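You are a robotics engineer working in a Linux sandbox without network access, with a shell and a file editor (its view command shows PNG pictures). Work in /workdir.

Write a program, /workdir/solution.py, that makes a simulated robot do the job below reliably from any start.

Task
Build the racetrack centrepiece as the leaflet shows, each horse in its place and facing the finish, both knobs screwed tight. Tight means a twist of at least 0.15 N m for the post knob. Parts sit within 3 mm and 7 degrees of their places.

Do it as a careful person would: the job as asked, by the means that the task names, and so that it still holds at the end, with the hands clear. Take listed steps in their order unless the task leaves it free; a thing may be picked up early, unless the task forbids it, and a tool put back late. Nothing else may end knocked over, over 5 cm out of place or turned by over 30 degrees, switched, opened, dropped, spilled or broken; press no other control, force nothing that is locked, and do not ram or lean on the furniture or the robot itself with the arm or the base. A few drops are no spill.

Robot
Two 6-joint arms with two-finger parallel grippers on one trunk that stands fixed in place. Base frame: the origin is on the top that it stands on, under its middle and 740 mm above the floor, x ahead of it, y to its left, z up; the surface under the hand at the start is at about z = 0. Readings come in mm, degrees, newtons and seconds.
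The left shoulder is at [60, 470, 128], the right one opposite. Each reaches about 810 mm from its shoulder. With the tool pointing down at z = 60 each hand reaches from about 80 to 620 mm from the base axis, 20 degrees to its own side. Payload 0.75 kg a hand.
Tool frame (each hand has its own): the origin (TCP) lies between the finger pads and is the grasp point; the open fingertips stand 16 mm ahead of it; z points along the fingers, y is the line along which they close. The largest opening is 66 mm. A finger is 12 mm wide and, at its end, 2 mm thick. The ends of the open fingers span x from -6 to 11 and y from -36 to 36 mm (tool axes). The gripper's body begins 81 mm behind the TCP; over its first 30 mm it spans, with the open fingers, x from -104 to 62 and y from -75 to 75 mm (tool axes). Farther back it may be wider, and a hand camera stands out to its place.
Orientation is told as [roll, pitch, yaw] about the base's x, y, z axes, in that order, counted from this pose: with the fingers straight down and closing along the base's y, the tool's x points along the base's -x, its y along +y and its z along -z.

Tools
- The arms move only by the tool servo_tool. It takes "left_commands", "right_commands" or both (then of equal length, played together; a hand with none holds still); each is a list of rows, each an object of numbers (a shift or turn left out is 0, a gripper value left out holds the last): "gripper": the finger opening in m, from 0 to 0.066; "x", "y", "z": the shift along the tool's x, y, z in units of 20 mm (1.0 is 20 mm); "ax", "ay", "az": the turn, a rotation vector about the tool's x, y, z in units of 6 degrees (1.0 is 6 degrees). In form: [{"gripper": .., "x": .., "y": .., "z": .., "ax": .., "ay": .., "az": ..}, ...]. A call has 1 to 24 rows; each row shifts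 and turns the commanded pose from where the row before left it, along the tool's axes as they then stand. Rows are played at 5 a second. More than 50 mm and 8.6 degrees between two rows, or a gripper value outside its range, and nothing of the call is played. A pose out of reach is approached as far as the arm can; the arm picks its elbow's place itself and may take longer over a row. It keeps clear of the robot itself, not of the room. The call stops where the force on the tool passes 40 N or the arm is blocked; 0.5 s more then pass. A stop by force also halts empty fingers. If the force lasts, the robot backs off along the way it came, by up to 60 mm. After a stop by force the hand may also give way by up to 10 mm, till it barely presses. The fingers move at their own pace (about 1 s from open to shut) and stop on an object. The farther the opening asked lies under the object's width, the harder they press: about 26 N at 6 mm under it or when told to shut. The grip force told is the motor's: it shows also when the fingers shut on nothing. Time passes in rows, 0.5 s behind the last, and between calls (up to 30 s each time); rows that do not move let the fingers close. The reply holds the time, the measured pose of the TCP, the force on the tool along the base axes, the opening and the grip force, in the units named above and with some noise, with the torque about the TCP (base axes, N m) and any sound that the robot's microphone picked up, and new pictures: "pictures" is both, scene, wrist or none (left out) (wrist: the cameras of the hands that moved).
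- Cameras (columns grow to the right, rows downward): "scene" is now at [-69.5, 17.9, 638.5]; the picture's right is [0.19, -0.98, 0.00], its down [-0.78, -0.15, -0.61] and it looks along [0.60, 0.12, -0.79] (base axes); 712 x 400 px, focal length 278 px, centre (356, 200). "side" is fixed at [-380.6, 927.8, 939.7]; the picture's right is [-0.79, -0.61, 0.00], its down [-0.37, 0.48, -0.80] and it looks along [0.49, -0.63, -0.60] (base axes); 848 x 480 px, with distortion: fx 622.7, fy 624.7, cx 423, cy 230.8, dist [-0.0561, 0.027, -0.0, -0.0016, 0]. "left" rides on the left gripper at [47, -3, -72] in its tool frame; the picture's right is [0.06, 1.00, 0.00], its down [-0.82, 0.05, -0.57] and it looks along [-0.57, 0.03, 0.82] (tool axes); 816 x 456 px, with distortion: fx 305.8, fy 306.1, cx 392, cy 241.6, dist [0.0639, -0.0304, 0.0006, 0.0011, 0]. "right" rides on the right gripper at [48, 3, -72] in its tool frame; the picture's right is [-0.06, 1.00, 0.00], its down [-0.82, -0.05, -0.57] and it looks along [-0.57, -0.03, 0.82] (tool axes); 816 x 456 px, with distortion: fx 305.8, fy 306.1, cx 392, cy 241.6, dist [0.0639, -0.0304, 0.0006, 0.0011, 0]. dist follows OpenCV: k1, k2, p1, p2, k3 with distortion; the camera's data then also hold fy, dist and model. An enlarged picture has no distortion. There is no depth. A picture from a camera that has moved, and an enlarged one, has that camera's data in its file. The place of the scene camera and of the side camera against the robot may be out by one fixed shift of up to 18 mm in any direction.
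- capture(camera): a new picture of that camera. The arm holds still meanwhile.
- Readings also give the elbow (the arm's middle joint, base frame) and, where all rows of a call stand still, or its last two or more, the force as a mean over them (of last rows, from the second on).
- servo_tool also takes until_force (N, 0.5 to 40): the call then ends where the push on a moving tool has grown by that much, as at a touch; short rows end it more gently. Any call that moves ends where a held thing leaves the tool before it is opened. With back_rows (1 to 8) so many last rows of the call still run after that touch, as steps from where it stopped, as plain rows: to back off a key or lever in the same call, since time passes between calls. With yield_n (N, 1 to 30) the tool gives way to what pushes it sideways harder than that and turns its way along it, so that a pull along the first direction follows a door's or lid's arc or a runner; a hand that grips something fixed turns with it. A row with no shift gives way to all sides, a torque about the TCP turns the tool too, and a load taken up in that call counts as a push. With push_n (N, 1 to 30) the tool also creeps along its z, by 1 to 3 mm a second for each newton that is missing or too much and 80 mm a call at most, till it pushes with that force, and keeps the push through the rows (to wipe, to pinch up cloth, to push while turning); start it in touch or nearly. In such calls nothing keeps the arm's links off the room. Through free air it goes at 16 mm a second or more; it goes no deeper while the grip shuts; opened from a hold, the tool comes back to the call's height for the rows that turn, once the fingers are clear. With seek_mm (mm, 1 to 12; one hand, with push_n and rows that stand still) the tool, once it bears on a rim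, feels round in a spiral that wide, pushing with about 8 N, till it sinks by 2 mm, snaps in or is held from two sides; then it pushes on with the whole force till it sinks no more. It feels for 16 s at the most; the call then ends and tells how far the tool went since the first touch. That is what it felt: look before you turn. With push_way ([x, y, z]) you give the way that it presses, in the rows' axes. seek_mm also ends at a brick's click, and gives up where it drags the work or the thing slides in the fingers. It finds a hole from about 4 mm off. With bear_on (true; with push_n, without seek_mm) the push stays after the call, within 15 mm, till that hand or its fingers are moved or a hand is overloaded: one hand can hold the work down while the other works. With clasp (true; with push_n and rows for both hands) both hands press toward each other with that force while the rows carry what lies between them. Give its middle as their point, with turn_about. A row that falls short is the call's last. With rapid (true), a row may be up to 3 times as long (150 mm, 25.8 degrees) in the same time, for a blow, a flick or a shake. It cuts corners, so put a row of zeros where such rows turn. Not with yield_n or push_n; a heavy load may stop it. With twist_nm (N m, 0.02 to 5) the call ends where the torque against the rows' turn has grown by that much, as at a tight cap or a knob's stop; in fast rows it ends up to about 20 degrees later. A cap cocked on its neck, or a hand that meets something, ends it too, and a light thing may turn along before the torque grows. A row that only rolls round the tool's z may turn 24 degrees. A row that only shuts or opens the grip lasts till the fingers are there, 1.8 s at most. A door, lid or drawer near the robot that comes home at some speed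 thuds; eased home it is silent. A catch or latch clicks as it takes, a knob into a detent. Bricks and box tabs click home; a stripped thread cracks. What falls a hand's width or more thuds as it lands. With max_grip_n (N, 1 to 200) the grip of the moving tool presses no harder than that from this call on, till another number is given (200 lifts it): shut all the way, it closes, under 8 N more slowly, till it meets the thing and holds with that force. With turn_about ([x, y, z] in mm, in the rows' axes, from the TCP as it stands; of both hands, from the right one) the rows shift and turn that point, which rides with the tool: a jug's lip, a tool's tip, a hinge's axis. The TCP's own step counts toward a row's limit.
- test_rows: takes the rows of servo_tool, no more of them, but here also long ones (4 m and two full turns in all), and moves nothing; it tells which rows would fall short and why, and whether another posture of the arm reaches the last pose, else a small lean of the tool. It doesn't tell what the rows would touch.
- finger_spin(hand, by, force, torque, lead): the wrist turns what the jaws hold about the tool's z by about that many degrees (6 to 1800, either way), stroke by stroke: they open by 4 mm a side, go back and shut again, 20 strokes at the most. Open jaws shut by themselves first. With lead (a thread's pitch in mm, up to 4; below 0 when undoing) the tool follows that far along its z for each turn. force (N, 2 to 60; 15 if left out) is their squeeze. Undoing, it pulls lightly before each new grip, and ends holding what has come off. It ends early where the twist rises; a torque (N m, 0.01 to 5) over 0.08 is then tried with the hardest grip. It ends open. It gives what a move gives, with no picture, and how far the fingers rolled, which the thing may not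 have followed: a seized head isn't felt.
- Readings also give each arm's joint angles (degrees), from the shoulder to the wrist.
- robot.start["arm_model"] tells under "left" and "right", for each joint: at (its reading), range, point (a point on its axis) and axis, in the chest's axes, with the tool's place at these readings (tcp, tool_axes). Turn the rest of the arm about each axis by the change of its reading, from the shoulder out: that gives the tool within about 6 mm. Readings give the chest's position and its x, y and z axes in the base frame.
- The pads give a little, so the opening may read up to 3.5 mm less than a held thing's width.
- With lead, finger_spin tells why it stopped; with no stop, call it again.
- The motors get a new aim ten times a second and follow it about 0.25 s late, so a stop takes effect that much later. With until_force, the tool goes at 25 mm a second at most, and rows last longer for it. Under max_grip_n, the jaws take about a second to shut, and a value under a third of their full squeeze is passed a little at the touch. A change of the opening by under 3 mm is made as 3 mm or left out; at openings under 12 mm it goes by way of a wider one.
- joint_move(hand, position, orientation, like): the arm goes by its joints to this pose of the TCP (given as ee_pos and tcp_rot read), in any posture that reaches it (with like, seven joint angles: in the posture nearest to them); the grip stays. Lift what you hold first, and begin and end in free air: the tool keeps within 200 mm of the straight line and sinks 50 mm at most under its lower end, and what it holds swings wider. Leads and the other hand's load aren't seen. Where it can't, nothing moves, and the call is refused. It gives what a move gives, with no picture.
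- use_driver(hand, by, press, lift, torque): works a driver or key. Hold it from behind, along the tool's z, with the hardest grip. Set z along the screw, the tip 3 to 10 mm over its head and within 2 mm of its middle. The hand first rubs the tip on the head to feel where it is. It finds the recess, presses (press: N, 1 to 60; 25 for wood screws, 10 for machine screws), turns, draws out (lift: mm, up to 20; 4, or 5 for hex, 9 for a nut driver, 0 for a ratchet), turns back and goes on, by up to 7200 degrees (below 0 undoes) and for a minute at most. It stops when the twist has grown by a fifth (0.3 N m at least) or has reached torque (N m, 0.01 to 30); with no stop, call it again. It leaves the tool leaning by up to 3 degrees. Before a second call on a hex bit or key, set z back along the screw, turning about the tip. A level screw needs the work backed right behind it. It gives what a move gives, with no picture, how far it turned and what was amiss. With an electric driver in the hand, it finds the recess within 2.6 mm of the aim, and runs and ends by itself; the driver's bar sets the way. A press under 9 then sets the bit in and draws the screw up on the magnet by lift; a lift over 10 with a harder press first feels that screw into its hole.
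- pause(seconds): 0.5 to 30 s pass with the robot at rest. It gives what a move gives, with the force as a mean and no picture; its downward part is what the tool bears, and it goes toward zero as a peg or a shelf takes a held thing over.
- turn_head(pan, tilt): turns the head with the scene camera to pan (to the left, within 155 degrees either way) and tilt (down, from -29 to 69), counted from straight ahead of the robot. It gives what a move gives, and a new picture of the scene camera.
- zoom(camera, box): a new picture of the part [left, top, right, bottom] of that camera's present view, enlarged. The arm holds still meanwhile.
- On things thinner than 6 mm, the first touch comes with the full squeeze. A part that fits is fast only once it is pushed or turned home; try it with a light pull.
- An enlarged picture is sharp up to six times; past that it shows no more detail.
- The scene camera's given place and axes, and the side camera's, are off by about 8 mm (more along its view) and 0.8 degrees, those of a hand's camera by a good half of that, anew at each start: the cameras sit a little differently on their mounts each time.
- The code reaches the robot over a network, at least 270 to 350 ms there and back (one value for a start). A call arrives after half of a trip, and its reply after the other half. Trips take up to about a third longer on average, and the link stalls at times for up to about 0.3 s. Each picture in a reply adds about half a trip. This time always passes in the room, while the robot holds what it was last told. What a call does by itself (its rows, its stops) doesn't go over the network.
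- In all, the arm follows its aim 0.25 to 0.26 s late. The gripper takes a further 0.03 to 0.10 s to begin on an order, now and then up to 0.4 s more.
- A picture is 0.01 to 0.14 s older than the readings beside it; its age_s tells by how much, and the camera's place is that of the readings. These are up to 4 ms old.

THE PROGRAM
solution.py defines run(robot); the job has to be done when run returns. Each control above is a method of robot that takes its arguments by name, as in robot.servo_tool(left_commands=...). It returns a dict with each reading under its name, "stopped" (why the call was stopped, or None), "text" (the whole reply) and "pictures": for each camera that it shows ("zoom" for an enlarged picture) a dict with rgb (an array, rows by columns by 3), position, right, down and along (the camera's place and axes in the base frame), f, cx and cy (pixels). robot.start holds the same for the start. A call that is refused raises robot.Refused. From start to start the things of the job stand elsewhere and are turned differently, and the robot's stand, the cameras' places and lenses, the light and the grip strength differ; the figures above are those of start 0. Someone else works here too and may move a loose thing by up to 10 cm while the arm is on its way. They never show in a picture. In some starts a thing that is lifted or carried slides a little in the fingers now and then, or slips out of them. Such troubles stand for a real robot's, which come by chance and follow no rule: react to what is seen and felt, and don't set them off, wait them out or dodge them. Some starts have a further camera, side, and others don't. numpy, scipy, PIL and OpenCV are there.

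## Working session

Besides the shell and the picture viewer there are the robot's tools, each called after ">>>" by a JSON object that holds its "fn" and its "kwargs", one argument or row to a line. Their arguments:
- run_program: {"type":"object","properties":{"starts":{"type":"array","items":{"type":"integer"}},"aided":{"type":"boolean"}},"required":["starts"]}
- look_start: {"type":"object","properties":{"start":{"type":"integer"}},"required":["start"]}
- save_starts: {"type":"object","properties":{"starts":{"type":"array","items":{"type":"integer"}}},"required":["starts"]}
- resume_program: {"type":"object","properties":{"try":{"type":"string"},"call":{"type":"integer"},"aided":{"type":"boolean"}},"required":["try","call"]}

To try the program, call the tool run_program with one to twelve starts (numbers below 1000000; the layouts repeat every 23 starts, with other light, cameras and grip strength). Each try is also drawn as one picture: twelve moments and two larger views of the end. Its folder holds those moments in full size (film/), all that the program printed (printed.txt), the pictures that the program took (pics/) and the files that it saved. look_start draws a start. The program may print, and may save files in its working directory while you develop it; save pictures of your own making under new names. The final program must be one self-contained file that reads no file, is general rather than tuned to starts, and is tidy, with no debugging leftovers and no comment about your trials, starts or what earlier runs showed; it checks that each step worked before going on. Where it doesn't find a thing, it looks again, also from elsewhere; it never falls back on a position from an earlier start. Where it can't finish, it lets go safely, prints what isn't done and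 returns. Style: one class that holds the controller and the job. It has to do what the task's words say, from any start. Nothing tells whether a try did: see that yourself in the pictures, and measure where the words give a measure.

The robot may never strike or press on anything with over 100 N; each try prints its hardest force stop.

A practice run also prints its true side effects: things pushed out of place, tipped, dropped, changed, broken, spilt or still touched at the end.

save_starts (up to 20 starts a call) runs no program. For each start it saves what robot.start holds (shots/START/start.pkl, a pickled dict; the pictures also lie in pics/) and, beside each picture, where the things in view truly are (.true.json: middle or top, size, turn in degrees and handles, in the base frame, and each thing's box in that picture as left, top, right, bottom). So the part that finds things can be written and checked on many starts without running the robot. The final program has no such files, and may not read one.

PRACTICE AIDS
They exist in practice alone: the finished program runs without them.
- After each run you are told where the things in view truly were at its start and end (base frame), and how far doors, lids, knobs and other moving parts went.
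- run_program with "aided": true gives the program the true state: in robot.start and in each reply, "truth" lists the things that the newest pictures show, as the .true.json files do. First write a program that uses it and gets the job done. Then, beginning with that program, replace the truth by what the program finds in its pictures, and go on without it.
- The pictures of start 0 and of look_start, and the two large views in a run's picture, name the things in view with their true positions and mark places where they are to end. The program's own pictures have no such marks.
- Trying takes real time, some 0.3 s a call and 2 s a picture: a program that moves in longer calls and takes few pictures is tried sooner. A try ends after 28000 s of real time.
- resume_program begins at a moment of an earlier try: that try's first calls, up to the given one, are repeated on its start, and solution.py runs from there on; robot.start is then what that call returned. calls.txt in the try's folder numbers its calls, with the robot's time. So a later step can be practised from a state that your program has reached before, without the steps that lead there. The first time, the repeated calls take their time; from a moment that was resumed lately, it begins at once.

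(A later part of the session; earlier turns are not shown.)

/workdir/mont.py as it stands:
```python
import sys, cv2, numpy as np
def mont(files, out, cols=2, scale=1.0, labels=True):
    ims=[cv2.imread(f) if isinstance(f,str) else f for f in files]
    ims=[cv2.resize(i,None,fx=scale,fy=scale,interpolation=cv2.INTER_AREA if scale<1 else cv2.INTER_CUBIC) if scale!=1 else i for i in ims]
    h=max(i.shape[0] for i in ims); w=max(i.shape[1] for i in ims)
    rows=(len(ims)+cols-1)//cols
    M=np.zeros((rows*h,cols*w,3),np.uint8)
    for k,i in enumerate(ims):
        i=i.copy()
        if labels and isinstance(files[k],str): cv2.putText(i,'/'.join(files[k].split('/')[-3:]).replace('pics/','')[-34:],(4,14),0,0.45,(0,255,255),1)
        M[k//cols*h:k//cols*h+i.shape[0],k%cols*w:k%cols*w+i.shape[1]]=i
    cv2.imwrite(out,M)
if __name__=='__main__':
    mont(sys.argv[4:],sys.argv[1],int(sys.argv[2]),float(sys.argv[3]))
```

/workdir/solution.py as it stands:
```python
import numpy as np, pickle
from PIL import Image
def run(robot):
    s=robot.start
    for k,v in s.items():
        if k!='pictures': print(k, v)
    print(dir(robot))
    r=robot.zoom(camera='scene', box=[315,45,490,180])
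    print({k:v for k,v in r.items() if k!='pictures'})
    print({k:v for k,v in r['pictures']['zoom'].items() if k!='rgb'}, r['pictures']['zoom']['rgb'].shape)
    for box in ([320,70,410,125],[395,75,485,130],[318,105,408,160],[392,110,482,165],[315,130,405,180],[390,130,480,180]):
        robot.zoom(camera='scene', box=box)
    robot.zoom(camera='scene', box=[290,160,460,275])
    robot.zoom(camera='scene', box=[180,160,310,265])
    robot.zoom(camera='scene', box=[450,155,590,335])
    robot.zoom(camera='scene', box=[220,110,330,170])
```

View /workdir/tmp/a.png

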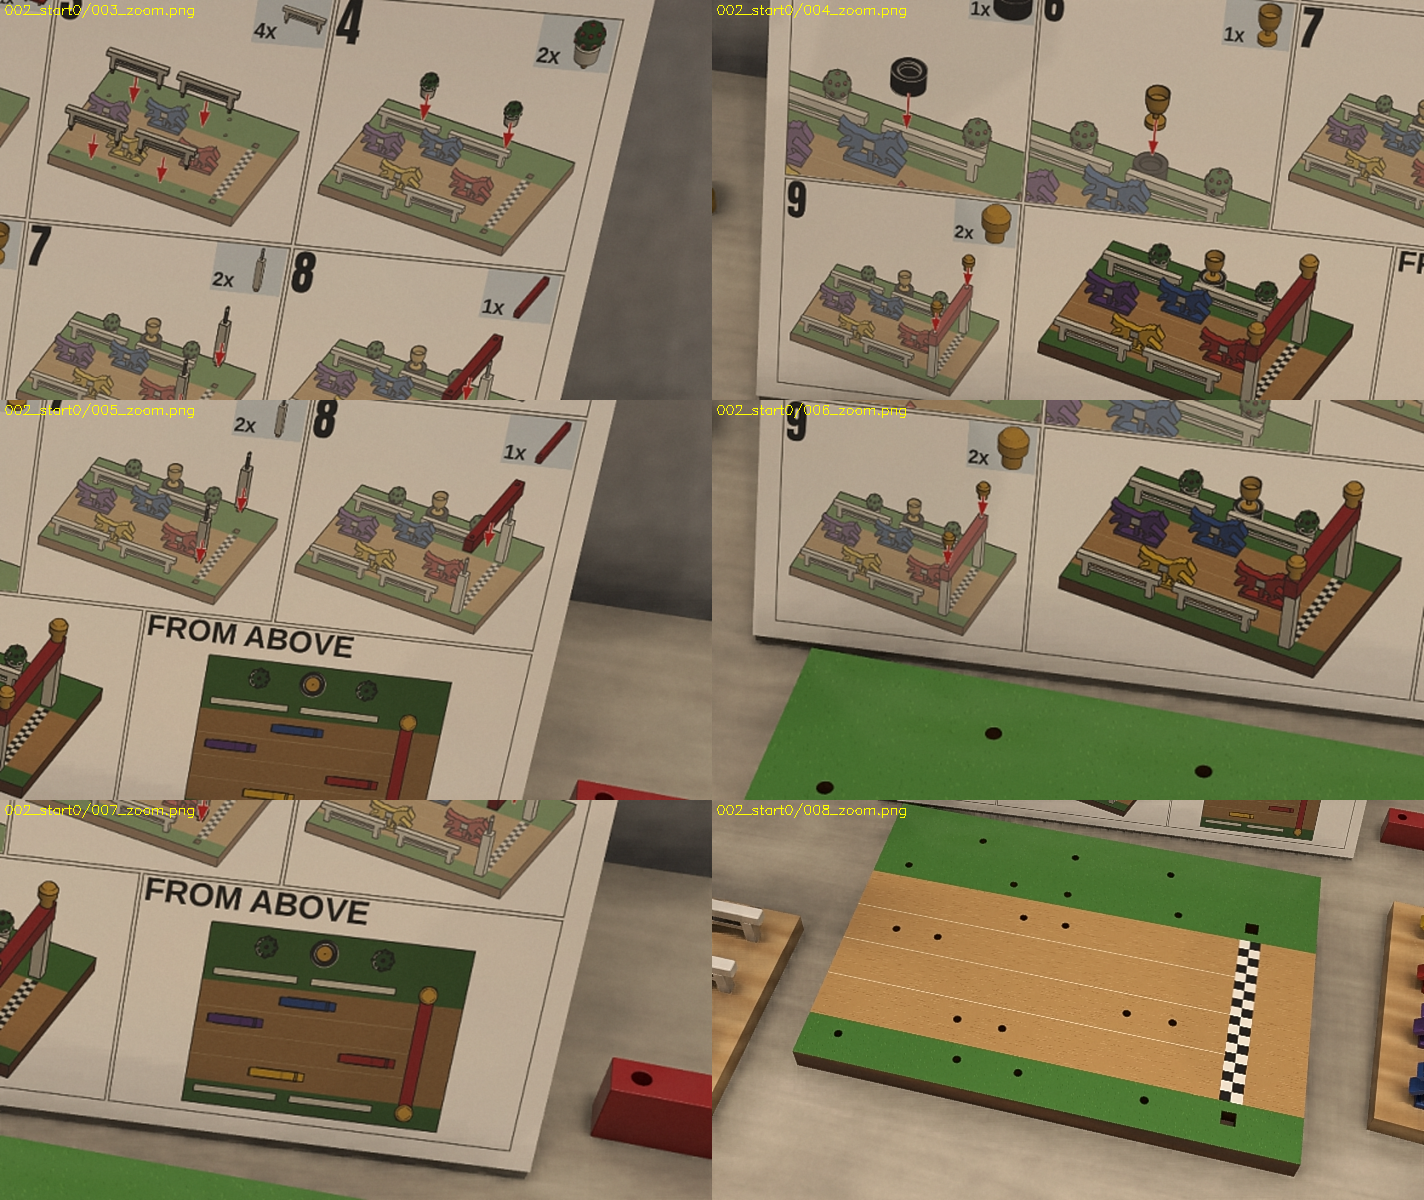

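View /workdir/tmp/b.png

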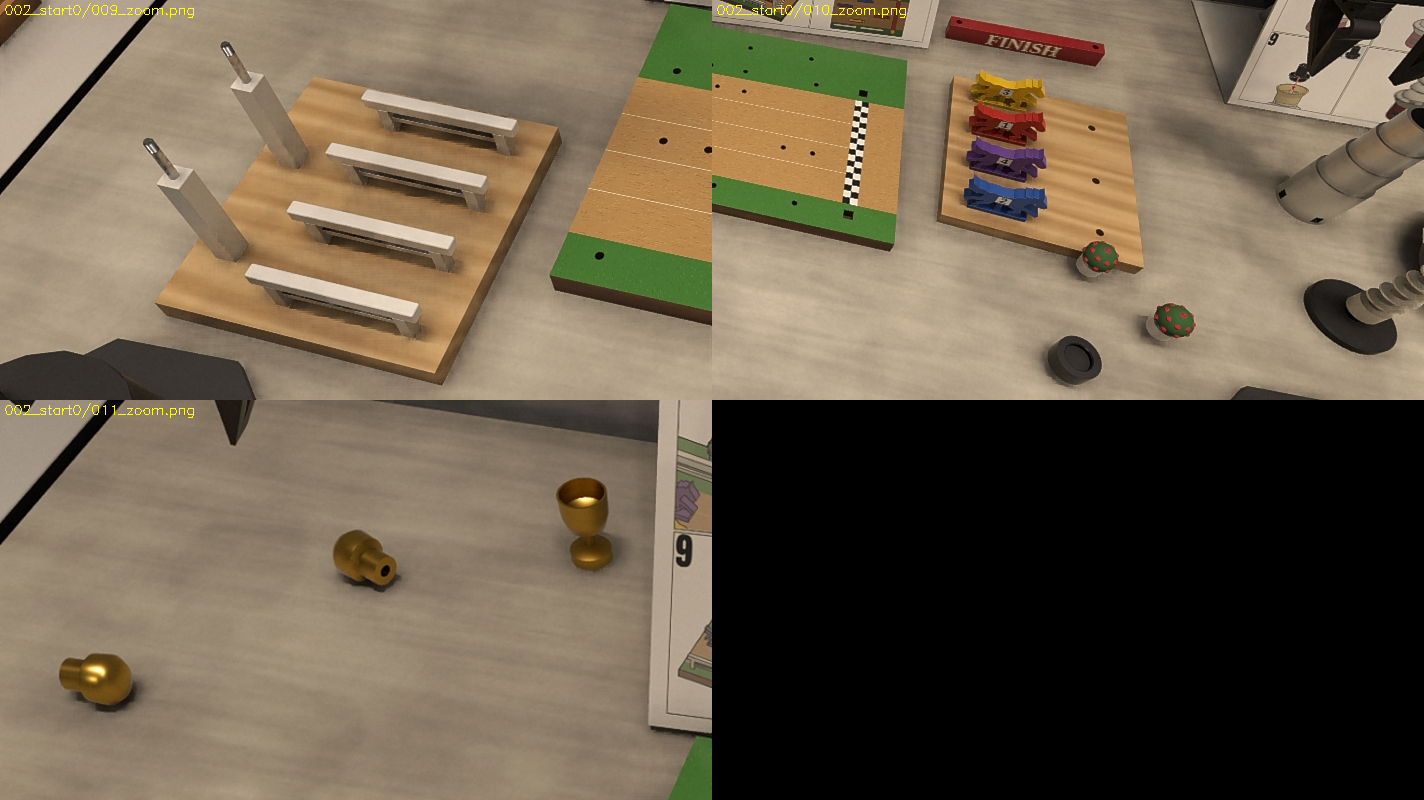

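View /workdir/tmp/c.png

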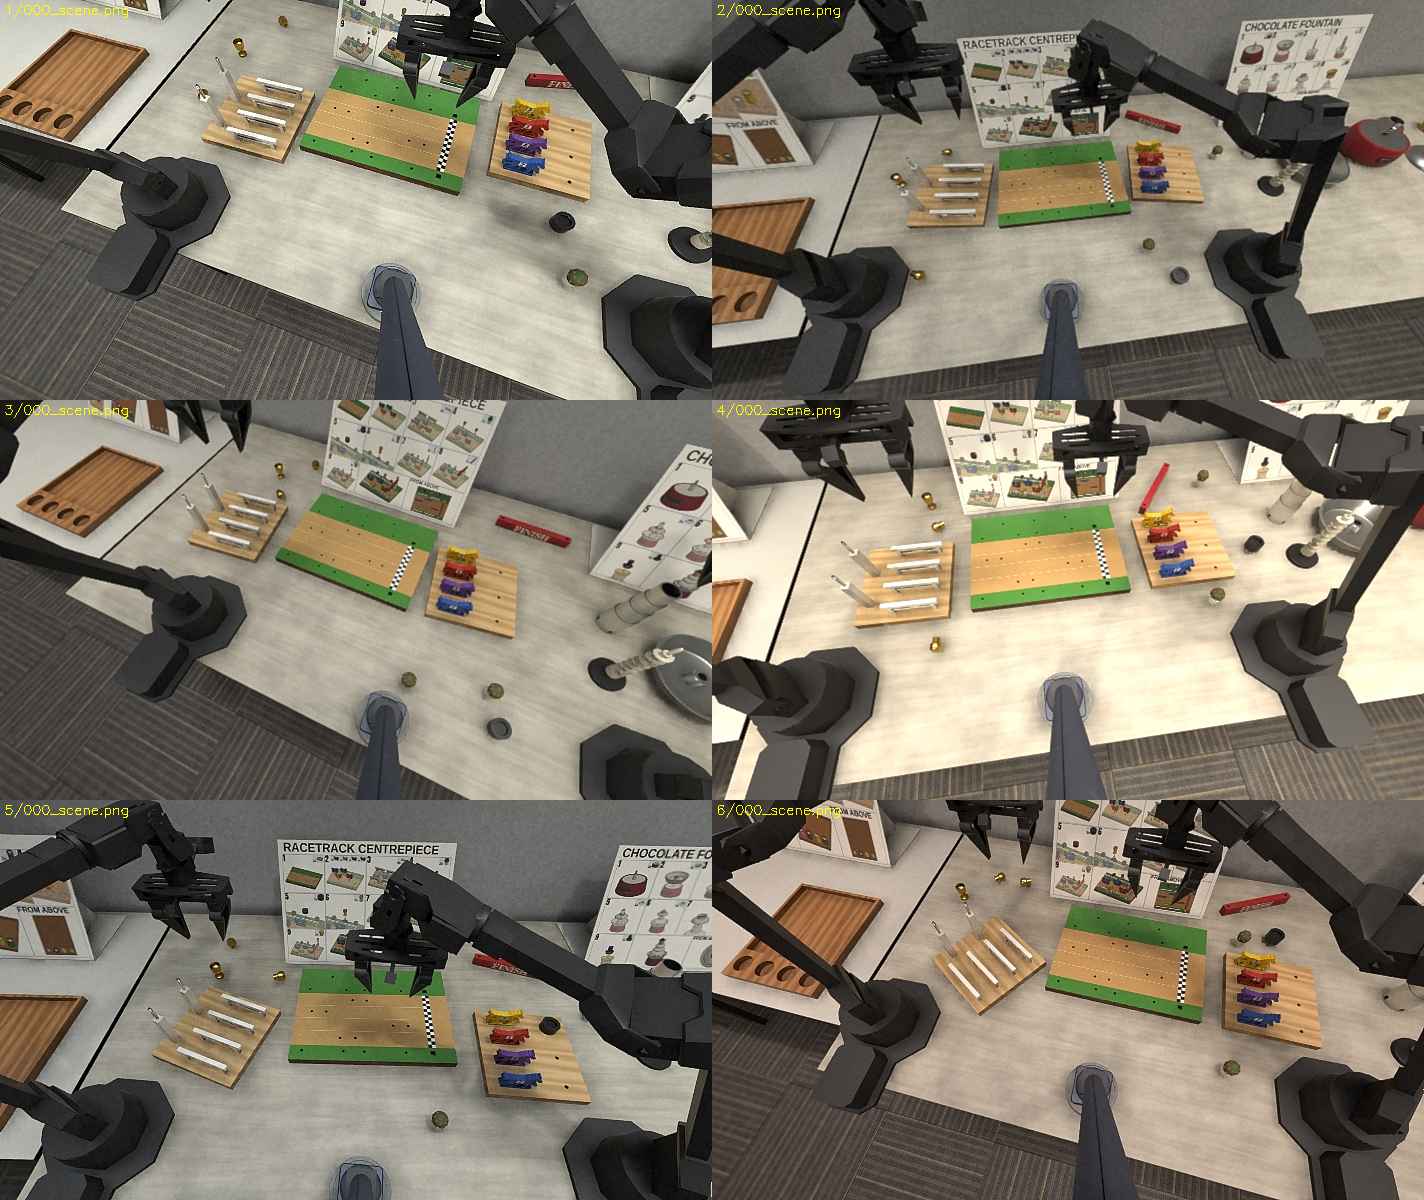

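View /workdir/tmp/d.png

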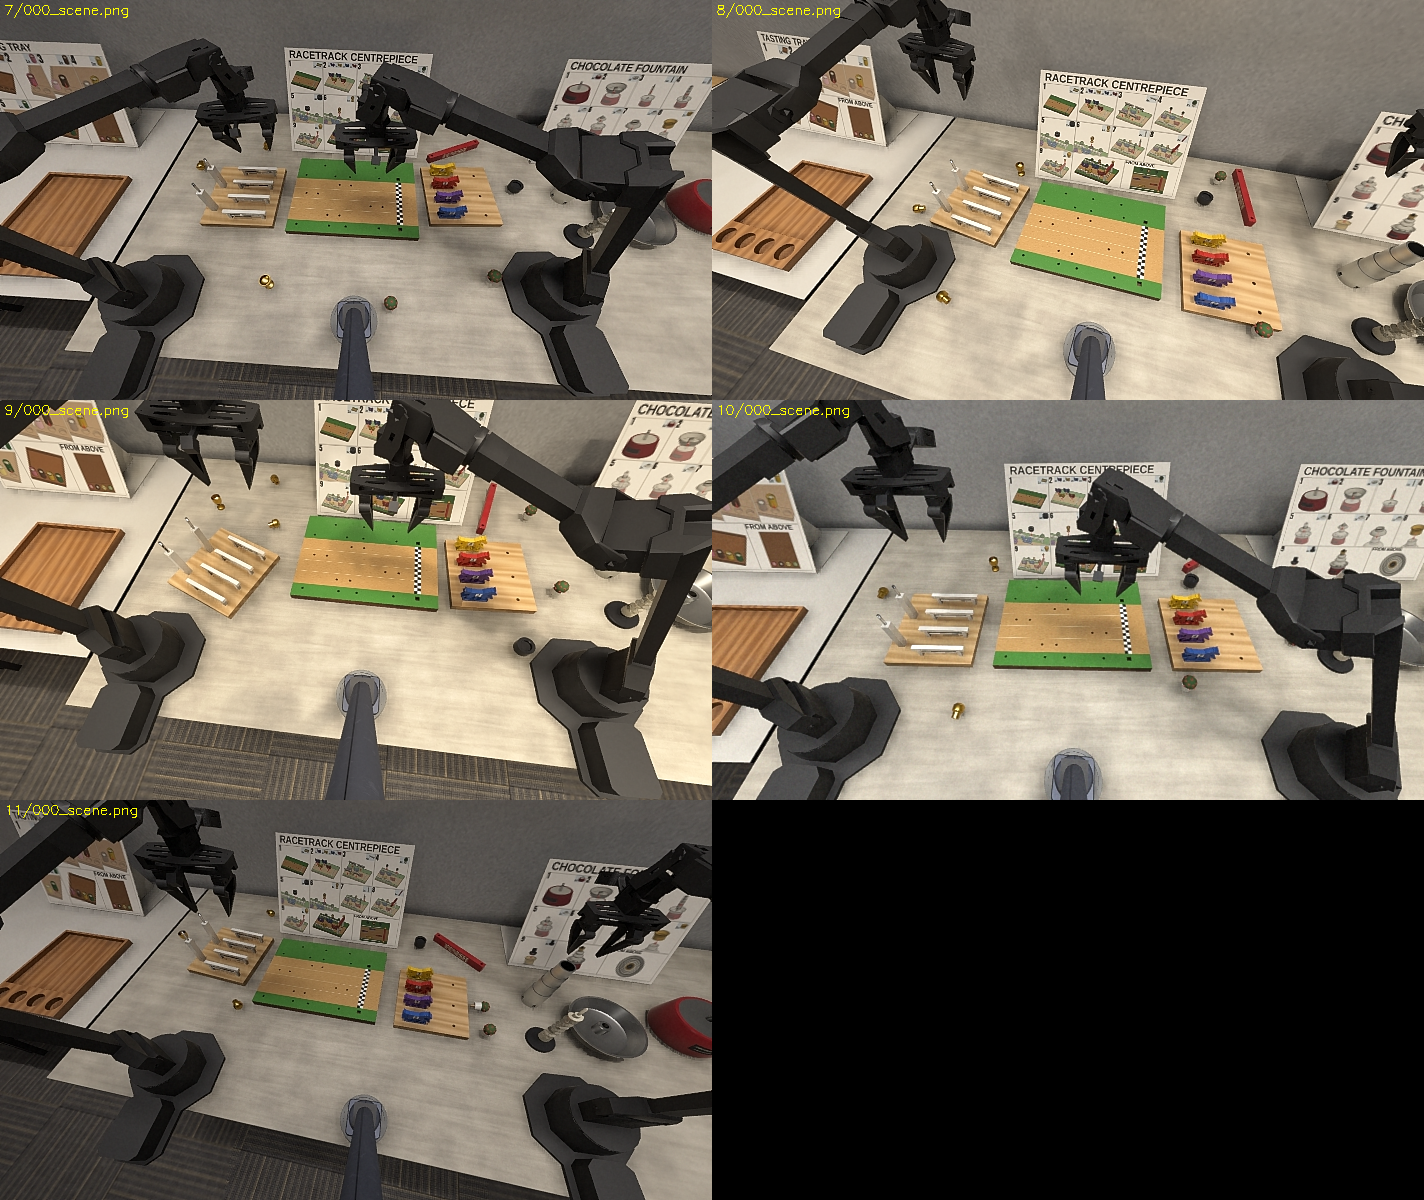

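```bash
cd /workdir; cat > tab.py <<'EOF'
import json,glob,sys,pickle
for s in map(int,sys.argv[1:]):
    T={}
    for f in glob.glob(f'shots/{s}/pics/*.true.json'):
        for t in json.load(open(f))['things']:
            T[(t['name'],tuple(t['centre']))]=t
    st=pickle.load(open(f'shots/{s}/start.pkl','rb'))
    sc=st['pictures']['scene']
    print('START',s,list(st['pictures']),'L',st['left_ee_pos'],'R',st['right_ee_pos'],'cam',sc['position'],sc['f'],sc['rgb'].shape,st['head pan, tilt'], st['pictures']['left']['rgb'].shape, st['pictures']['left']['f'], st['arm_model']['left']['point'][0], st['chest position'])
    seen=set()
    out=[]
    for k,t in sorted(T.items()):
        if t['name'] in('track fence','finish post','purple racehorse','red racehorse','yellow racehorse'):
            if t['name'] in seen or 'racehorse' in t['name']: continue
        seen.add(t['name'])
        ex={k:v for k,v in t.items() if k not in('name','centre','size','yaw','tilt','foot_top_z','box')}
        out.append(f"{t['name'].split()[-1]} {[int(x) for x in t['centre']]} y{int(t['yaw'])} t{t['tilt']}"+(str(ex) if ex else ''))
    print('   ','; '.join(out))
EOF
python3 tab.py 0 1 2 3 4 5 6 7 8 9 10 11
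```

```text
START 0 ['scene', 'right', 'left', 'side'] L [356.4, 351.3, 303.8] R [395.4, -469.3, 204.1] cam [-69.5  17.9 638.5] 277.7 (400, 712, 3) [11.2, 52.3] (456, 816, 3) 305.8 [60.0, 470.0, -48.0] [0.0, -0.0, 128.0]
    racehorse [298, -215, 38] y-96 t0; banner [566, -274, 13] y85 t0; post [233, 467, 73] y-93 t0; trophy [654, 333, 21] y103 t0; podium [151, -272, 16] y-160 t0; knob [506, 542, 12] y87 t87; bush [200, -360, 26] y-3 t0; bush [253, -305, 26] y-115 t0; fence [202, 368, 30] y-93 t0
START 1 ['scene', 'right', 'left', 'side'] L [311.6, 418.7, 303.3] R [289.3, 9.4, 212.2] cam [-89.8  20.  620.3] 304.8 (400, 712, 3) [15.9, 64.9] (456, 816, 3) 305.8 [60.0, 470.0, -48.0] [0.0, 0.0, 127.8]
    racehorse [322, -199, 38] y-93 t0; banner [615, -303, 13] y-80 t0; post [261, 463, 73] y-91 t0; trophy [503, 529, 21] y-90 t0; podium [223, -288, 16] y-155 t0; knob [333, 552, 12] y21 t87; bush [115, -306, 26] y-4 t0; bush [595, -368, 13] y-128 t82; fence [234, 364, 30] y-91 t0
START 2 ['scene', 'right', 'left', 'side'] L [285.8, 210.3, 315.9] R [342.9, -85.1, 212.9] cam [-77.9  -4.6 628. ] 250.5 (400, 712, 3) [-3.2, 59.2] (456, 816, 3) 305.8 [60.0, 470.0, -48.0] [0.1, -0.0, 128.1]
    racehorse [285, -271, 38] y-96 t0; banner [573, -340, 13] y62 t0; post [260, 369, 73] y-92 t0; trophy [358, 455, 21] y6 t0; podium [46, -282, 16] y-98 t0; knob [467, 342, 12] y91 t87; bush [122, -220, 26] y47 t0; bush [414, -501, 26] y170 t0; fence [232, 270, 30] y-92 t0
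START 3 ['scene', 'right', 'left', 'side'] L [275.5, 402.5, 325.4] R [395.0, -470.0, 204.1] cam [-86.1  28.8 625.6] 287.0 (400, 712, 3) [21.2, 61.0] (456, 816, 3) 305.8 [60.0, 470.0, -48.0] [-0.2, 0.0, 128.0]
    racehorse [281, -73, 38] y-85 t0; banner [610, -229, 13] y-95 t0; post [279, 602, 73] y-87 t0; trophy [564, 530, 21] y5 t0; podium [67, -212, 16] y81 t0; knob [643, 446, 12] y-154 t87; bush [88, -26, 26] y114 t0; bush [130, -190, 26] y-144 t0; fence [259, 501, 30] y-87 t0
START 4 ['scene', 'right', 'left', 'side'] L [275.5, 222.7, 307.7] R [339.5, -99.8, 213.7] cam [-84.3  -7.5 622.8] 296.2 (400, 712, 3) [-5.6, 63.0] (456, 816, 3) 305.8 [60.0, 470.0, -48.0] [-0.1, -0.2, 128.0]
    racehorse [252, -280, 38] y-89 t0; banner [536, -310, 13] y146 t0; post [253, 405, 73] y-89 t0; trophy [550, 304, 21] y4 t0; podium [313, -499, 16] y77 t0; knob [469, 279, 12] y-57 t87; bush [180, -353, 26] y95 t0; bush [542, -440, 26] y20 t0; fence [229, 304, 30] y-89 t0
START 5 ['scene', 'right', 'left', 'side'] L [369.9, 324.3, 238.1] R [288.0, -33.0, 213.0] cam [-68.3   7.  638.2] 318.6 (400, 712, 3) [4.4, 52.5] (456, 816, 3) 305.8 [60.0, 470.0, -48.0] [-0.0, -0.1, 128.1]
    racehorse [213, -299, 38] y-90 t0; banner [552, -362, 13] y-103 t0; post [255, 424, 73] y-106 t0; trophy [459, 402, 21] y-102 t0; podium [358, -404, 23] y-90 t0; knob [574, 405, 12] y-146 t87; bush [125, -138, 26] y-33 t0; bush [405, -520, 26] y-171 t0; fence [202, 335, 30] y-106 t0
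START 6 ['scene', 'right', 'left', 'side'] L [347.5, 234.2, 255.2] R [349.8, -56.0, 213.1] cam [-87.7  15.3 621.1] 288.1 (400, 712, 3) [11.9, 64.3] (456, 816, 3) 305.8 [60.0, 470.0, -48.0] [0.0, -0.0, 127.9]
    racehorse [215, -320, 38] y-92 t0; banner [578, -354, 13] y115 t0; post [250, 390, 73] y-125 t0; trophy [451, 443, 21] y110 t0; podium [467, -391, 16] y17 t0; knob [537, 362, 12] y128 t87; bush [97, -266, 26] y48 t0; bush [437, -307, 26] y124 t0; fence [172, 322, 30] y-125 t0
START 7 ['scene', 'right', 'left', 'side'] L [347.8, 233.1, 215.4] R [285.4, -52.6, 214.1] cam [-73.6  -1.3 632.1] 250.1 (400, 712, 3) [-0.8, 56.4] (456, 816, 3) 305.8 [60.0, 470.0, -48.0] [0.3, 0.1, 127.9]
    racehorse [264, -268, 38] y-91 t0; banner [517, -337, 13] y111 t0; post [295, 391, 73] y-93 t0; trophy [87, 206, 21] y-74 t0; podium [363, -489, 16] y128 t0; knob [548, 292, 12] y170 t87; bush [35, -83, 26] y-170 t0; bush [92, -334, 26] y143 t0; fence [265, 292, 30] y-93 t0
START 8 ['scene', 'right', 'left', 'side'] L [382.3, 437.0, 286.4] R [396.5, -469.8, 282.3] cam [-73.5  26.7 636.5] 263.9 (400, 712, 3) [17.2, 53.6] (456, 816, 3) 305.8 [60.0, 470.0, -48.0] [0.1, -0.0, 128.1]
    racehorse [165, -233, 38] y-86 t0; banner [511, -332, 13] y6 t0; post [220, 454, 73] y-95 t0; trophy [415, 321, 21] y-156 t0; podium [464, -223, 16] y-118 t0; knob [203, 542, 12] y-66 t87; bush [138, -330, 26] y32 t0; bush [548, -262, 26] y149 t0; fence [187, 357, 30] y-95 t0
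START 9 ['scene', 'right', 'left', 'side'] L [271.0, 229.3, 317.5] R [288.8, -30.8, 213.7] cam [-83.9   6.3 623.1] 277.7 (400, 712, 3) [4.7, 62.8] (456, 816, 3) 305.8 [60.0, 470.0, -48.0] [0.2, -0.0, 128.3]
    racehorse [247, -258, 38] y-90 t0; banner [558, -333, 13] y-18 t0; post [272, 462, 73] y-114 t0; trophy [516, 458, 21] y19 t0; podium [132, -352, 16] y-33 t0; knob [454, 280, 12] y117 t87; bush [285, -462, 26] y-163 t0; bush [533, -442, 26] y-128 t0; fence [208, 382, 30] y-114 t0
START 10 ['scene', 'right', 'left', 'side'] L [311.4, 279.7, 310.7] R [289.0, -21.5, 212.8] cam [-68.5   6.8 638. ] 292.2 (400, 712, 3) [4.2, 52.6] (456, 816, 3) 305.8 [60.0, 470.0, -48.0] [0.1, -0.0, 128.1]
    racehorse [262, -267, 38] y-87 t0; banner [617, -368, 13] y128 t0; post [248, 420, 73] y-87 t0; trophy [524, 265, 21] y41 t0; podium [506, -298, 16] y-96 t0; knob [108, 246, 12] y176 t87; bush [197, -234, 26] y123 t0; bush [339, -528, 13] y-159 t82; fence [229, 319, 30] y-87 t0
START 11 ['scene', 'right', 'left', 'side'] L [304.3, 337.8, 312.6] R [395.5, -469.9, 204.6] cam [-75.1  11.  631.3] 246.6 (400, 712, 3) [7.4, 56.9] (456, 816, 3) 305.8 [60.0, 470.0, -48.0] [-0.1, 0.0, 128.1]
    racehorse [264, -112, 38] y-94 t0; banner [546, -257, 13] y-132 t0; post [405, 565, 73] y-99 t0; trophy [491, 670, 21] y31 t0; podium [568, -131, 16] y-12 t0; knob [258, 394, 12] y51 t87; bush [252, -302, 26] y-41 t0; bush [337, -299, 13] y24 t82; fence [364, 471, 30] y-99 t0
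```

```bash
cd /workdir
mkdir -p exp; cat > exp/lib0.py <<'EOF'
import numpy as np, pickle, time
from scipy.spatial.transform import Rotation as Rot
R0=np.diag([-1.,1,-1])
def rpy2R(r): return Rot.from_euler('xyz',r,degrees=True).as_matrix()@R0
def R2rpy(R): return Rot.from_matrix(R@R0).as_euler('xyz',degrees=True)
class X:
    def __init__(s,robot):
        s.r=robot; s.last=dict(robot.start); s.log=[('start',{},s.strip(robot.start))]; s.t0=time.time()
    def strip(s,r):
        d={k:v for k,v in r.items() if k!='pictures'}
        d['pictures']={k:{a:b for a,b in v.items() if a!='rgb'} for k,v in r.get('pictures',{}).items()}
        return d
    def call(s,name,tag='',**kw):
        t=time.time()
        try: r=getattr(s.r,name)(**kw)
        except s.r.Refused as e:
            print('REFUSED',name,tag,e); return None
        s.last.update(r); d=s.strip(r); d['tag']=tag; d['real']=time.time()-t; s.log.append((name,kw,d))
        if r.get('stopped'): print('STOP',name,tag,r['stopped'])
        return r
    def pose(s,h): return np.array(s.last[h+'_ee_pos']),rpy2R(s.last[h+'_tcp_rot'])
    def rows(s,p0,Ra,p1,Rb,step=25,astep=6,n=None):
        w=Rot.from_matrix(Ra.T@Rb).as_rotvec(degrees=True); d=np.array(p1,float)-p0
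        n=n or int(max(1,np.ceil(np.linalg.norm(d)/step),np.ceil(np.linalg.norm(w)/astep)))
        out=[];R=Ra
        for i in range(n):
            v=R.T@d/n/20; a=w/n/6
            out.append(dict(x=float(v[0]),y=float(v[1]),z=float(v[2]),ax=float(a[0]),ay=float(a[1]),az=float(a[2])))
            R=R@Rot.from_rotvec(w/n,degrees=True).as_matrix()
        return out
    def servo(s,h,rows,tag='',**kw):
        r=None
        while rows:
            part,rows=rows[:24],rows[24:]
            k=dict(kw)
            if rows: k.pop('pictures',None)
            r=s.call('servo_tool',tag,**{h+'_commands':part},**k)
        return r
    def go(s,h,p,rpy,tag='',**kw):
        p0,Ra=s.pose(h)
        r=s.servo(h,s.rows(p0,Ra,p,rpy2R(rpy)),tag,**kw)
        print(tag,h,'aim',p,rpy,'got',s.last[h+'_ee_pos'],s.last[h+'_tcp_rot'],'F',s.last[h+'_force'],'q',s.last[h+'_joint angles'],'t',s.last['t'],'real %.1f'%s.log[-1][2]['real'])
        return r
    def save(s): pickle.dump(s.log,open('log.pkl','wb'))
EOF
cat > exp/e1.py <<'EOF'
def run(robot):
    x=X(robot)
    # small-step response
    for i in range(3):
        x.servo('left',[{}]); print('zero',x.last['left_ee_pos'],x.last['left_tcp_rot'])
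    for ax in 'xyz':
        for d in [1]*6+[-1]*8+[1]*2:
            x.servo('left',[{ax:d/20}]); print(ax,d,x.last['left_ee_pos'],x.last['left_tcp_rot'],x.last['left_force'],x.last['t'],'%.2f'%x.log[-1][2]['real'])
    for p,r in [([330,150,220],[0,0,0]),([330,100,150],[0,0,0]),([280,60,100],[0,0,0]),([330,100,100],[0,0,-45]),([380,130,100],[0,0,-90]),([380,130,120],[-20,0,-90]),([380,130,120],[0,-20,-90]),([330,130,120],[0,0,45]),([330,100,120],[0,0,90]),([330,150,220],[0,0,0]),([300,350,300],[0,0,0])]:
        x.go('left',p,r,'L',pictures='wrist')
    for p,r in [([380,-300,260],[0,0,0]),([300,-30,220],[0,0,0]),([300,0,150],[0,0,0]),([260,20,100],[0,0,0]),([330,-20,100],[0,0,45]),([380,-50,100],[0,0,90]),([380,-50,120],[20,0,90]),([380,-50,120],[0,-20,90]),([330,-50,120],[0,0,-45]),([330,-20,120],[0,0,-90]),([300,-30,220],[0,0,0])]:
        x.go('right',p,r,'R',pictures='wrist')
    x.call('capture',camera='scene')
    x.call('capture',camera='side')
    x.save()
    print('real',time.time()-x.t0)
EOF
cat exp/lib0.py exp/e1.py > solution.py
```

```text
(no output)
```

>>> {"fn": "run_program", "kwargs": {
  "starts": [0]
}}

```text
start 0: the program ran to its end; ended at 116 s after 75 calls; force stops 0; side effects: none; picture: runs/003_start0/film.png
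truly, at the start (base frame, mm): track fence middle [202.0, 368.0, 30.0], turned -93.0 degrees; track fence middle [252.0, 365.0, 30.0], turned -93.0 degrees; track fence middle [302.0, 362.0, 30.0], turned -93.0 degrees; track fence middle [352.0, 359.0, 30.0], turned -93.0 degrees; red racehorse middle [397.0, -226.0, 38.0], turned -96.0 degrees; blue racehorse middle [298.0, -215.0, 38.0], turned -96.0 degrees; yellow racehorse middle [447.0, -232.0, 38.0], turned -96.0 degrees; purple racehorse middle [348.0, -221.0, 38.0], turned -96.0 degrees; finish post middle [233.0, 467.0, 73.0], turned -93.0 degrees; finish post middle [313.0, 462.0, 73.0], turned -93.0 degrees; finish banner middle [566.0, -274.0, 13.0], turned 85.0 degrees; rose bush middle [253.0, -305.0, 26.0], turned -115.0 degrees; rose bush middle [200.0, -360.0, 26.0], turned -3.0 degrees; podium middle [151.0, -272.0, 16.0], turned -160.0 degrees; gold trophy middle [654.0, 333.0, 21.0], turned 103.0 degrees; post knob middle [506.0, 542.0, 12.0], turned 87.0 degrees
truly, at the end (base frame, mm): track fence middle [202.0, 368.0, 30.0], turned -93.0 degrees; track fence middle [252.0, 365.0, 30.0], turned -93.0 degrees; track fence middle [302.0, 362.0, 30.0], turned -93.0 degrees; track fence middle [352.0, 359.0, 30.0], turned -93.0 degrees; red racehorse middle [397.0, -226.0, 38.0], turned -96.0 degrees; blue racehorse middle [298.0, -215.0, 38.0], turned -96.0 degrees; yellow racehorse middle [447.0, -232.0, 38.0], turned -96.0 degrees; purple racehorse middle [348.0, -221.0, 38.0], turned -96.0 degrees; finish post middle [233.0, 467.0, 73.0], turned -93.0 degrees; finish post middle [313.0, 462.0, 73.0], turned -93.0 degrees; finish banner middle [566.0, -274.0, 13.0], turned 85.0 degrees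; rose bush middle [253.0, -305.0, 26.0], turned -115.0 degrees; rose bush middle [200.0, -360.0, 26.0], turned -3.0 degrees; podium middle [151.0, -272.0, 16.0], turned -160.0 degrees; gold trophy middle [654.0, 333.0, 21.0], turned 103.0 degrees; post knob middle [506.0, 542.0, 12.0], turned 87.0 degrees
.9, 17.5, 60.9, -56.7] t 68.5 real 2.7
L left aim [330, 130, 120] [0, 0, 45] got [330.4, 133.0, 131.3] [-1.8, 0.1, 44.9] F [-4.0, 5.1, -1.3] q [51.3, 14.8, 0.0, 89.0, 0.0, 74.3, 96.2] t 74.2 real 6.0
L left aim [330, 100, 120] [0, 0, 90] got [330.0, 100.6, 120.5] [-0.1, 0.1, 90.2] F [-4.8, 6.4, -1.4] q [53.8, 21.2, 0.0, 81.4, 0.0, 77.1, 143.9] t 76.8 real 3.3
L left aim [330, 150, 220] [0, 0, 0] got [329.4, 144.5, 203.0] [1.5, 1.4, 0.2] F [-0.4, 0.4, -3.1] q [50.3, 13.8, 0.0, 76.6, 0.1, 91.6, 50.5] t 81.0 real 4.5
L left aim [300, 350, 300] [0, 0, 0] got [303.7, 353.9, 305.6] [-1.6, -0.9, -0.3] F [4.7, -2.9, 3.4] q [24.6, -16.2, 0.0, 92.2, 1.2, 102.5, 24.5] t 84.0 real 3.4
R right aim [380, -300, 260] [0, 0, 0] got [376.8, -302.4, 260.4] [-0.2, -0.1, 0.2] F [-4.8, -2.7, -3.7] q [28.0, 0.1, 0.0, 83.7, -0.2, 96.2, 27.7] t 86.7 real 2.8
R right aim [300, -30, 220] [0, 0, 0] got [305.5, -30.6, 217.4] [-0.6, -0.2, -0.1] F [-4.6, -8.9, -3.3] q [61.0, 32.9, 0.0, 43.6, -0.5, 103.9, 60.9] t 90.2 real 3.3
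R right aim [300, 0, 150] [0, 0, 0] got [301.2, 1.5, 154.9] [0.4, -0.2, -0.2] F [1.0, 1.2, 2.7] q [62.9, 37.2, 0.0, 48.2, 0.0, 94.1, 63.1] t 91.8 real 2.2
R right aim [260, 20, 100] [0, 0, 0] got [260.2, 20.8, 99.0] [0.2, -0.1, 0.1] F [1.1, 1.6, 2.9] q [67.8, 37.8, 0.0, 58.0, 0.0, 84.0, 67.7] t 93.4 real 2.3
R right aim [330, -20, 100] [0, 0, 45] got [326.6, -19.3, 88.6] [-0.5, 1.2, 44.7] F [3.9, 6.5, 1.7] q [59.5, 37.8, 0.0, 59.9, -0.2, 83.6, 14.8] t 96.1 real 3.4
R right aim [380, -50, 100] [0, 0, 90] got [378.9, -50.3, 98.7] [0.2, 0.4, 90.1] F [-2.9, -2.6, -1.6] q [52.8, 37.6, 0.0, 58.3, -0.1, 84.5, -37.3] t 98.8 real 3.0
R right aim [380, -50, 120] [20, 0, 90] got [381.6, -49.4, 128.8] [19.2, -1.0, 90.2] F [-7.9, -8.7, -2.4] q [47.2, 52.5, 0.0, 27.1, 15.8, 112.3, -38.8] t 100.6 real 2.6
R right aim [380, -50, 120] [0, -20, 90] got [381.7, -51.8, 102.8] [1.8, -18.4, 89.3] F [6.3, 6.3, 0.7] q [47.4, 27.7, 0.0, 76.5, 15.0, 64.0, -47.5] t 102.6 real 2.5
R right aim [330, -50, 120] [0, 0, -45] got [328.4, -52.5, 135.4] [2.1, 0.1, -44.8] F [-4.1, -7.6, -2.1] q [57.4, 27.3, 0.0, 68.8, -0.3, 81.7, 102.2] t 108.2 real 5.9
R right aim [330, -20, 120] [0, 0, -90] got [330.2, -19.1, 120.4] [0.0, 0.1, -90.2] F [-4.4, -8.6, -2.6] q [59.0, 36.3, 0.0, 56.5, 0.1, 87.1, 149.2] t 110.9 real 3.3
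R right aim [300, -30, 220] [0, 0, 0] got [301.6, -26.3, 200.9] [-1.8, 0.9, -0.3] F [-0.9, -1.4, -3.8] q [61.5, 34.2, 0.0, 44.6, 0.0, 103.3, 61.7] t 115.2 real 4.1
real 119.25798273086548
```

```bash
cd /workdir; ls runs runs/003*; cat runs/003*/printed.txt
```

```text
runs:
002_start0
003_start0

runs/003_start0:
calls.txt
film
film.png
log.pkl
pics
printed.txt
solution.py
zero [356.4, 351.3, 303.8] [0.3, 0.5, 0.0]
zero [356.4, 351.3, 303.8] [0.3, 0.5, 0.0]
zero [356.4, 351.3, 303.8] [0.3, 0.5, 0.0]
x 1 [356.4, 351.3, 303.7] [0.3, 0.5, 0.0] [3.4, -1.1, 3.4] 4.0 0.94
x 1 [356.4, 351.3, 303.7] [0.3, 0.5, 0.0] [3.8, -2.0, 3.7] 5.1 0.86
x 1 [355.6, 351.0, 303.1] [0.4, 0.6, -0.1] [3.8, -0.9, 4.0] 6.2 0.94
x 1 [355.3, 351.3, 300.8] [0.5, 1.0, -0.1] [4.5, -2.0, 4.4] 7.2 0.89
x 1 [355.1, 351.2, 300.4] [0.5, 1.0, -0.1] [5.7, -2.9, 3.3] 8.2 0.84
x 1 [354.0, 350.7, 299.3] [0.6, 1.2, -0.1] [5.9, -2.5, 3.5] 9.3 0.87
x -1 [353.9, 350.5, 299.3] [0.6, 1.2, -0.1] [6.1, -1.8, 4.5] 10.3 0.87
x -1 [353.9, 350.4, 299.4] [0.6, 1.2, -0.1] [4.0, -1.4, 1.1] 11.4 1.07
x -1 [353.9, 350.4, 299.4] [0.6, 1.2, -0.1] [2.1, -1.3, 0.1] 12.4 0.87
x -1 [353.9, 350.4, 299.4] [0.6, 1.2, -0.1] [-0.7, 0.3, -1.0] 13.5 0.73
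x -1 [353.9, 350.3, 299.5] [0.6, 1.2, -0.1] [-2.7, 1.0, -2.8] 14.5 0.80
x -1 [354.6, 350.8, 300.1] [0.5, 1.1, -0.1] [-3.2, 0.4, -3.5] 15.6 0.89
x -1 [355.3, 350.4, 301.9] [0.4, 0.8, -0.1] [-4.2, 1.4, -5.6] 16.6 0.93
x -1 [355.6, 350.9, 302.1] [0.4, 0.7, -0.1] [-4.2, 1.5, -4.8] 17.7 0.74
x 1 [355.5, 351.2, 302.2] [0.4, 0.7, -0.1] [-1.9, 1.4, -3.5] 18.8 0.83
x 1 [355.5, 351.2, 302.2] [0.4, 0.7, -0.1] [-2.0, 0.4, -2.0] 19.8 1.08
y 1 [355.7, 351.5, 302.1] [0.4, 0.7, -0.1] [0.8, -0.3, 2.0] 20.9 0.82
y 1 [355.9, 351.5, 302.0] [0.4, 0.7, -0.1] [0.7, -1.2, 2.0] 21.9 0.83
y 1 [356.4, 353.3, 302.2] [0.4, 0.7, 0.0] [1.7, -1.1, 1.9] 22.9 0.80
y 1 [357.0, 354.1, 302.1] [0.4, 0.7, -0.1] [0.0, 0.8, -1.6] 24.0 0.59
y 1 [357.1, 354.2, 302.1] [0.4, 0.7, 0.0] [1.6, -1.1, 0.3] 25.0 0.66
y 1 [357.7, 355.4, 302.1] [0.4, 0.8, -0.1] [2.0, -1.2, 1.0] 26.1 0.94
y -1 [357.7, 355.6, 302.1] [0.4, 0.8, 0.0] [3.3, -1.7, 1.7] 27.1 1.13
y -1 [357.7, 355.6, 302.1] [0.4, 0.7, 0.0] [2.0, -0.3, 1.7] 28.1 0.97
y -1 [357.5, 355.1, 302.1] [0.4, 0.7, -0.1] [0.7, -0.3, 0.1] 29.2 0.95
y -1 [356.6, 353.6, 302.1] [0.4, 0.7, -0.1] [1.3, 0.0, -0.1] 30.2 0.94
y -1 [356.6, 353.6, 302.1] [0.4, 0.7, -0.1] [0.8, -0.1, 0.6] 31.3 0.92
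y -1 [356.6, 352.9, 302.5] [0.4, 0.7, -0.1] [-1.7, 1.4, -2.5] 32.3 1.14
y -1 [355.8, 351.3, 302.3] [0.4, 0.7, -0.1] [-2.3, 1.3, -2.6] 33.3 0.93
y -1 [355.6, 350.9, 302.3] [0.4, 0.7, -0.1] [-2.9, 2.2, -3.1] 34.4 0.93
y 1 [355.6, 350.9, 302.3] [0.4, 0.7, -0.1] [-2.2, 2.3, -2.5] 35.4 0.65
y 1 [355.7, 350.9, 302.3] [0.4, 0.7, -0.1] [-1.4, 0.8, -1.9] 36.5 0.62
z 1 [355.7, 350.9, 302.3] [0.4, 0.7, -0.1] [-1.1, -1.0, -1.0] 37.5 1.18
z 1 [355.7, 350.9, 302.3] [0.4, 0.7, -0.1] [0.3, -0.5, 0.7] 38.6 0.98
z 1 [355.9, 350.8, 302.2] [0.4, 0.6, -0.1] [1.8, -0.3, 3.1] 39.6 0.95
z 1 [356.4, 350.6, 302.0] [0.3, 0.5, -0.1] [3.7, -2.3, 5.2] 40.6 0.94
z 1 [356.5, 350.4, 299.8] [0.4, 0.6, -0.1] [3.1, -0.8, 4.0] 41.7 0.94
z 1 [356.8, 350.8, 299.1] [0.3, 0.6, -0.1] [2.9, -0.8, 4.2] 42.7 1.00
z -1 [356.8, 350.8, 299.1] [0.3, 0.6, -0.1] [1.0, -0.9, 0.6] 43.8 0.78
z -1 [356.8, 350.8, 299.1] [0.3, 0.6, -0.1] [-0.8, 1.0, -1.5] 44.8 0.78
z -1 [356.5, 351.0, 299.1] [0.4, 0.7, -0.1] [-1.7, 1.4, -3.3] 45.8 0.80
z -1 [356.2, 351.1, 299.7] [0.4, 0.8, -0.1] [-4.3, 1.3, -4.2] 46.9 0.82
z -1 [356.0, 351.2, 300.2] [0.4, 0.8, -0.1] [-4.0, 1.4, -5.0] 47.9 1.12
z -1 [355.5, 351.3, 301.8] [0.4, 0.8, -0.1] [-3.4, 0.9, -4.7] 49.0 0.88
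z -1 [355.3, 351.3, 302.1] [0.4, 0.8, -0.1] [-3.3, 0.1, -4.4] 50.0 0.94
z -1 [355.3, 351.5, 304.0] [0.4, 0.7, -0.1] [-3.1, 2.3, -3.8] 51.1 0.96
z 1 [355.3, 351.5, 304.1] [0.4, 0.7, -0.1] [-3.2, 1.1, -2.8] 52.1 0.99
z 1 [355.3, 351.5, 304.1] [0.4, 0.7, -0.1] [-1.3, 0.6, -0.8] 53.2 1.12
L left aim [330, 150, 220] [0, 0, 0] got [329.2, 154.9, 220.6] [0.8, 0.0, -0.2] F [-5.3, 4.9, -3.3] q [49.7, 11.2, 0.0, 77.0, -0.5, 92.4, 49.5] t 55.8 real 3.3
L left aim [330, 100, 150] [0, 0, 0] got [331.3, 99.3, 151.0] [0.2, -0.4, 0.4] F [-4.0, 6.3, -0.8] q [54.0, 20.6, 0.0, 76.5, -0.4, 82.8, 54.4] t 57.7 real 2.4
L left aim [280, 60, 100] [0, 0, 0] got [284.0, 54.9, 104.3] [-0.7, -0.7, 0.0] F [0.7, -0.5, 2.9] q [61.7, 24.2, 0.0, 79.8, -0.2, 75.0, 61.7] t 59.5 real 2.1
L left aim [330, 100, 100] [0, 0, -45] got [327.8, 98.8, 83.3] [-0.2, 1.9, -44.9] F [4.1, -5.7, 0.2] q [54.0, 24.6, 0.0, 83.5, 0.6, 73.8, 8.8] t 62.1 real 2.5
L left aim [380, 130, 100] [0, 0, -90] got [376.5, 132.6, 93.2] [-0.8, 0.5, -90.1] F [-1.9, 0.9, -3.9] q [46.7, 24.3, 0.0, 81.9, 0.2, 74.7, -43.4] t 64.7 real 3.0
L left aim [380, 130, 120] [-20, 0, -90] got [380.4, 130.1, 137.9] [-17.8, -1.5, -90.3] F [-6.5, 6.9, -2.0] q [41.3, 31.8, 0.0, 62.7, 12.8, 98.1, -48.9] t 66.5 real 2.5
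L left aim [380, 130, 120] [0, -20, -90] got [382.1, 128.4, 108.4] [-1.9, -18.7, -89.3] F [6.2, -4.7, -0.4] q [40.2, 17.4, 0.0, 91.9, 17.5, 60.9, -56.7] t 68.5 real 2.7
L left aim [330, 130, 120] [0, 0, 45] got [330.4, 133.0, 131.3] [-1.8, 0.1, 44.9] F [-4.0, 5.1, -1.3] q [51.3, 14.8, 0.0, 89.0, 0.0, 74.3, 96.2] t 74.2 real 6.0
L left aim [330, 100, 120] [0, 0, 90] got [330.0, 100.6, 120.5] [-0.1, 0.1, 90.2] F [-4.8, 6.4, -1.4] q [53.8, 21.2, 0.0, 81.4, 0.0, 77.1, 143.9] t 76.8 real 3.3
L left aim [330, 150, 220] [0, 0, 0] got [329.4, 144.5, 203.0] [1.5, 1.4, 0.2] F [-0.4, 0.4, -3.1] q [50.3, 13.8, 0.0, 76.6, 0.1, 91.6, 50.5] t 81.0 real 4.5
L left aim [300, 350, 300] [0, 0, 0] got [303.7, 353.9, 305.6] [-1.6, -0.9, -0.3] F [4.7, -2.9, 3.4] q [24.6, -16.2, 0.0, 92.2, 1.2, 102.5, 24.5] t 84.0 real 3.4
R right aim [380, -300, 260] [0, 0, 0] got [376.8, -302.4, 260.4] [-0.2, -0.1, 0.2] F [-4.8, -2.7, -3.7] q [28.0, 0.1, 0.0, 83.7, -0.2, 96.2, 27.7] t 86.7 real 2.8
R right aim [300, -30, 220] [0, 0, 0] got [305.5, -30.6, 217.4] [-0.6, -0.2, -0.1] F [-4.6, -8.9, -3.3] q [61.0, 32.9, 0.0, 43.6, -0.5, 103.9, 60.9] t 90.2 real 3.3
R right aim [300, 0, 150] [0, 0, 0] got [301.2, 1.5, 154.9] [0.4, -0.2, -0.2] F [1.0, 1.2, 2.7] q [62.9, 37.2, 0.0, 48.2, 0.0, 94.1, 63.1] t 91.8 real 2.2
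R right aim [260, 20, 100] [0, 0, 0] got [260.2, 20.8, 99.0] [0.2, -0.1, 0.1] F [1.1, 1.6, 2.9] q [67.8, 37.8, 0.0, 58.0, 0.0, 84.0, 67.7] t 93.4 real 2.3
R right aim [330, -20, 100] [0, 0, 45] got [326.6, -19.3, 88.6] [-0.5, 1.2, 44.7] F [3.9, 6.5, 1.7] q [59.5, 37.8, 0.0, 59.9, -0.2, 83.6, 14.8] t 96.1 real 3.4
R right aim [380, -50, 100] [0, 0, 90] got [378.9, -50.3, 98.7] [0.2, 0.4, 90.1] F [-2.9, -2.6, -1.6] q [52.8, 37.6, 0.0, 58.3, -0.1, 84.5, -37.3] t 98.8 real 3.0
R right aim [380, -50, 120] [20, 0, 90] got [381.6, -49.4, 128.8] [19.2, -1.0, 90.2] F [-7.9, -8.7, -2.4] q [47.2, 52.5, 0.0, 27.1, 15.8, 112.3, -38.8] t 100.6 real 2.6
R right aim [380, -50, 120] [0, -20, 90] got [381.7, -51.8, 102.8] [1.8, -18.4, 89.3] F [6.3, 6.3, 0.7] q [47.4, 27.7, 0.0, 76.5, 15.0, 64.0, -47.5] t 102.6 real 2.5
R right aim [330, -50, 120] [0, 0, -45] got [328.4, -52.5, 135.4] [2.1, 0.1, -44.8] F [-4.1, -7.6, -2.1] q [57.4, 27.3, 0.0, 68.8, -0.3, 81.7, 102.2] t 108.2 real 5.9
R right aim [330, -20, 120] [0, 0, -90] got [330.2, -19.1, 120.4] [0.0, 0.1, -90.2] F [-4.4, -8.6, -2.6] q [59.0, 36.3, 0.0, 56.5, 0.1, 87.1, 149.2] t 110.9 real 3.3
R right aim [300, -30, 220] [0, 0, 0] got [301.6, -26.3, 200.9] [-1.8, 0.9, -0.3] F [-0.9, -1.4, -3.8] q [61.5, 34.2, 0.0, 44.6, 0.0, 103.3, 61.7] t 115.2 real 4.1
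real 119.25798273086548
```

```bash
cd /workdir; P=runs/003_start0/pics; ls $P/*.png | tr '\n' ' ' | sed "s#$P/##g"; python3 mont.py tmp/a.png 3 0.62 $(ls $P/*_left.png | sed -n 2,10p) $(ls $P/*_right.png | sed -n 3,11p)
```

```text
000_left.png 000_right.png 000_scene.png 000_side.png 062_left.png 063_left.png 065_left.png 066_left.png 067_left.png 069_left.png 070_left.png 071_left.png 073_left.png 074_left.png 076_left.png 077_right.png 079_right.png 080_right.png 082_right.png 083_right.png 084_right.png 086_right.png 087_right.png 088_right.png 090_right.png 091_right.png 093_scene.png 094_side.png 
```

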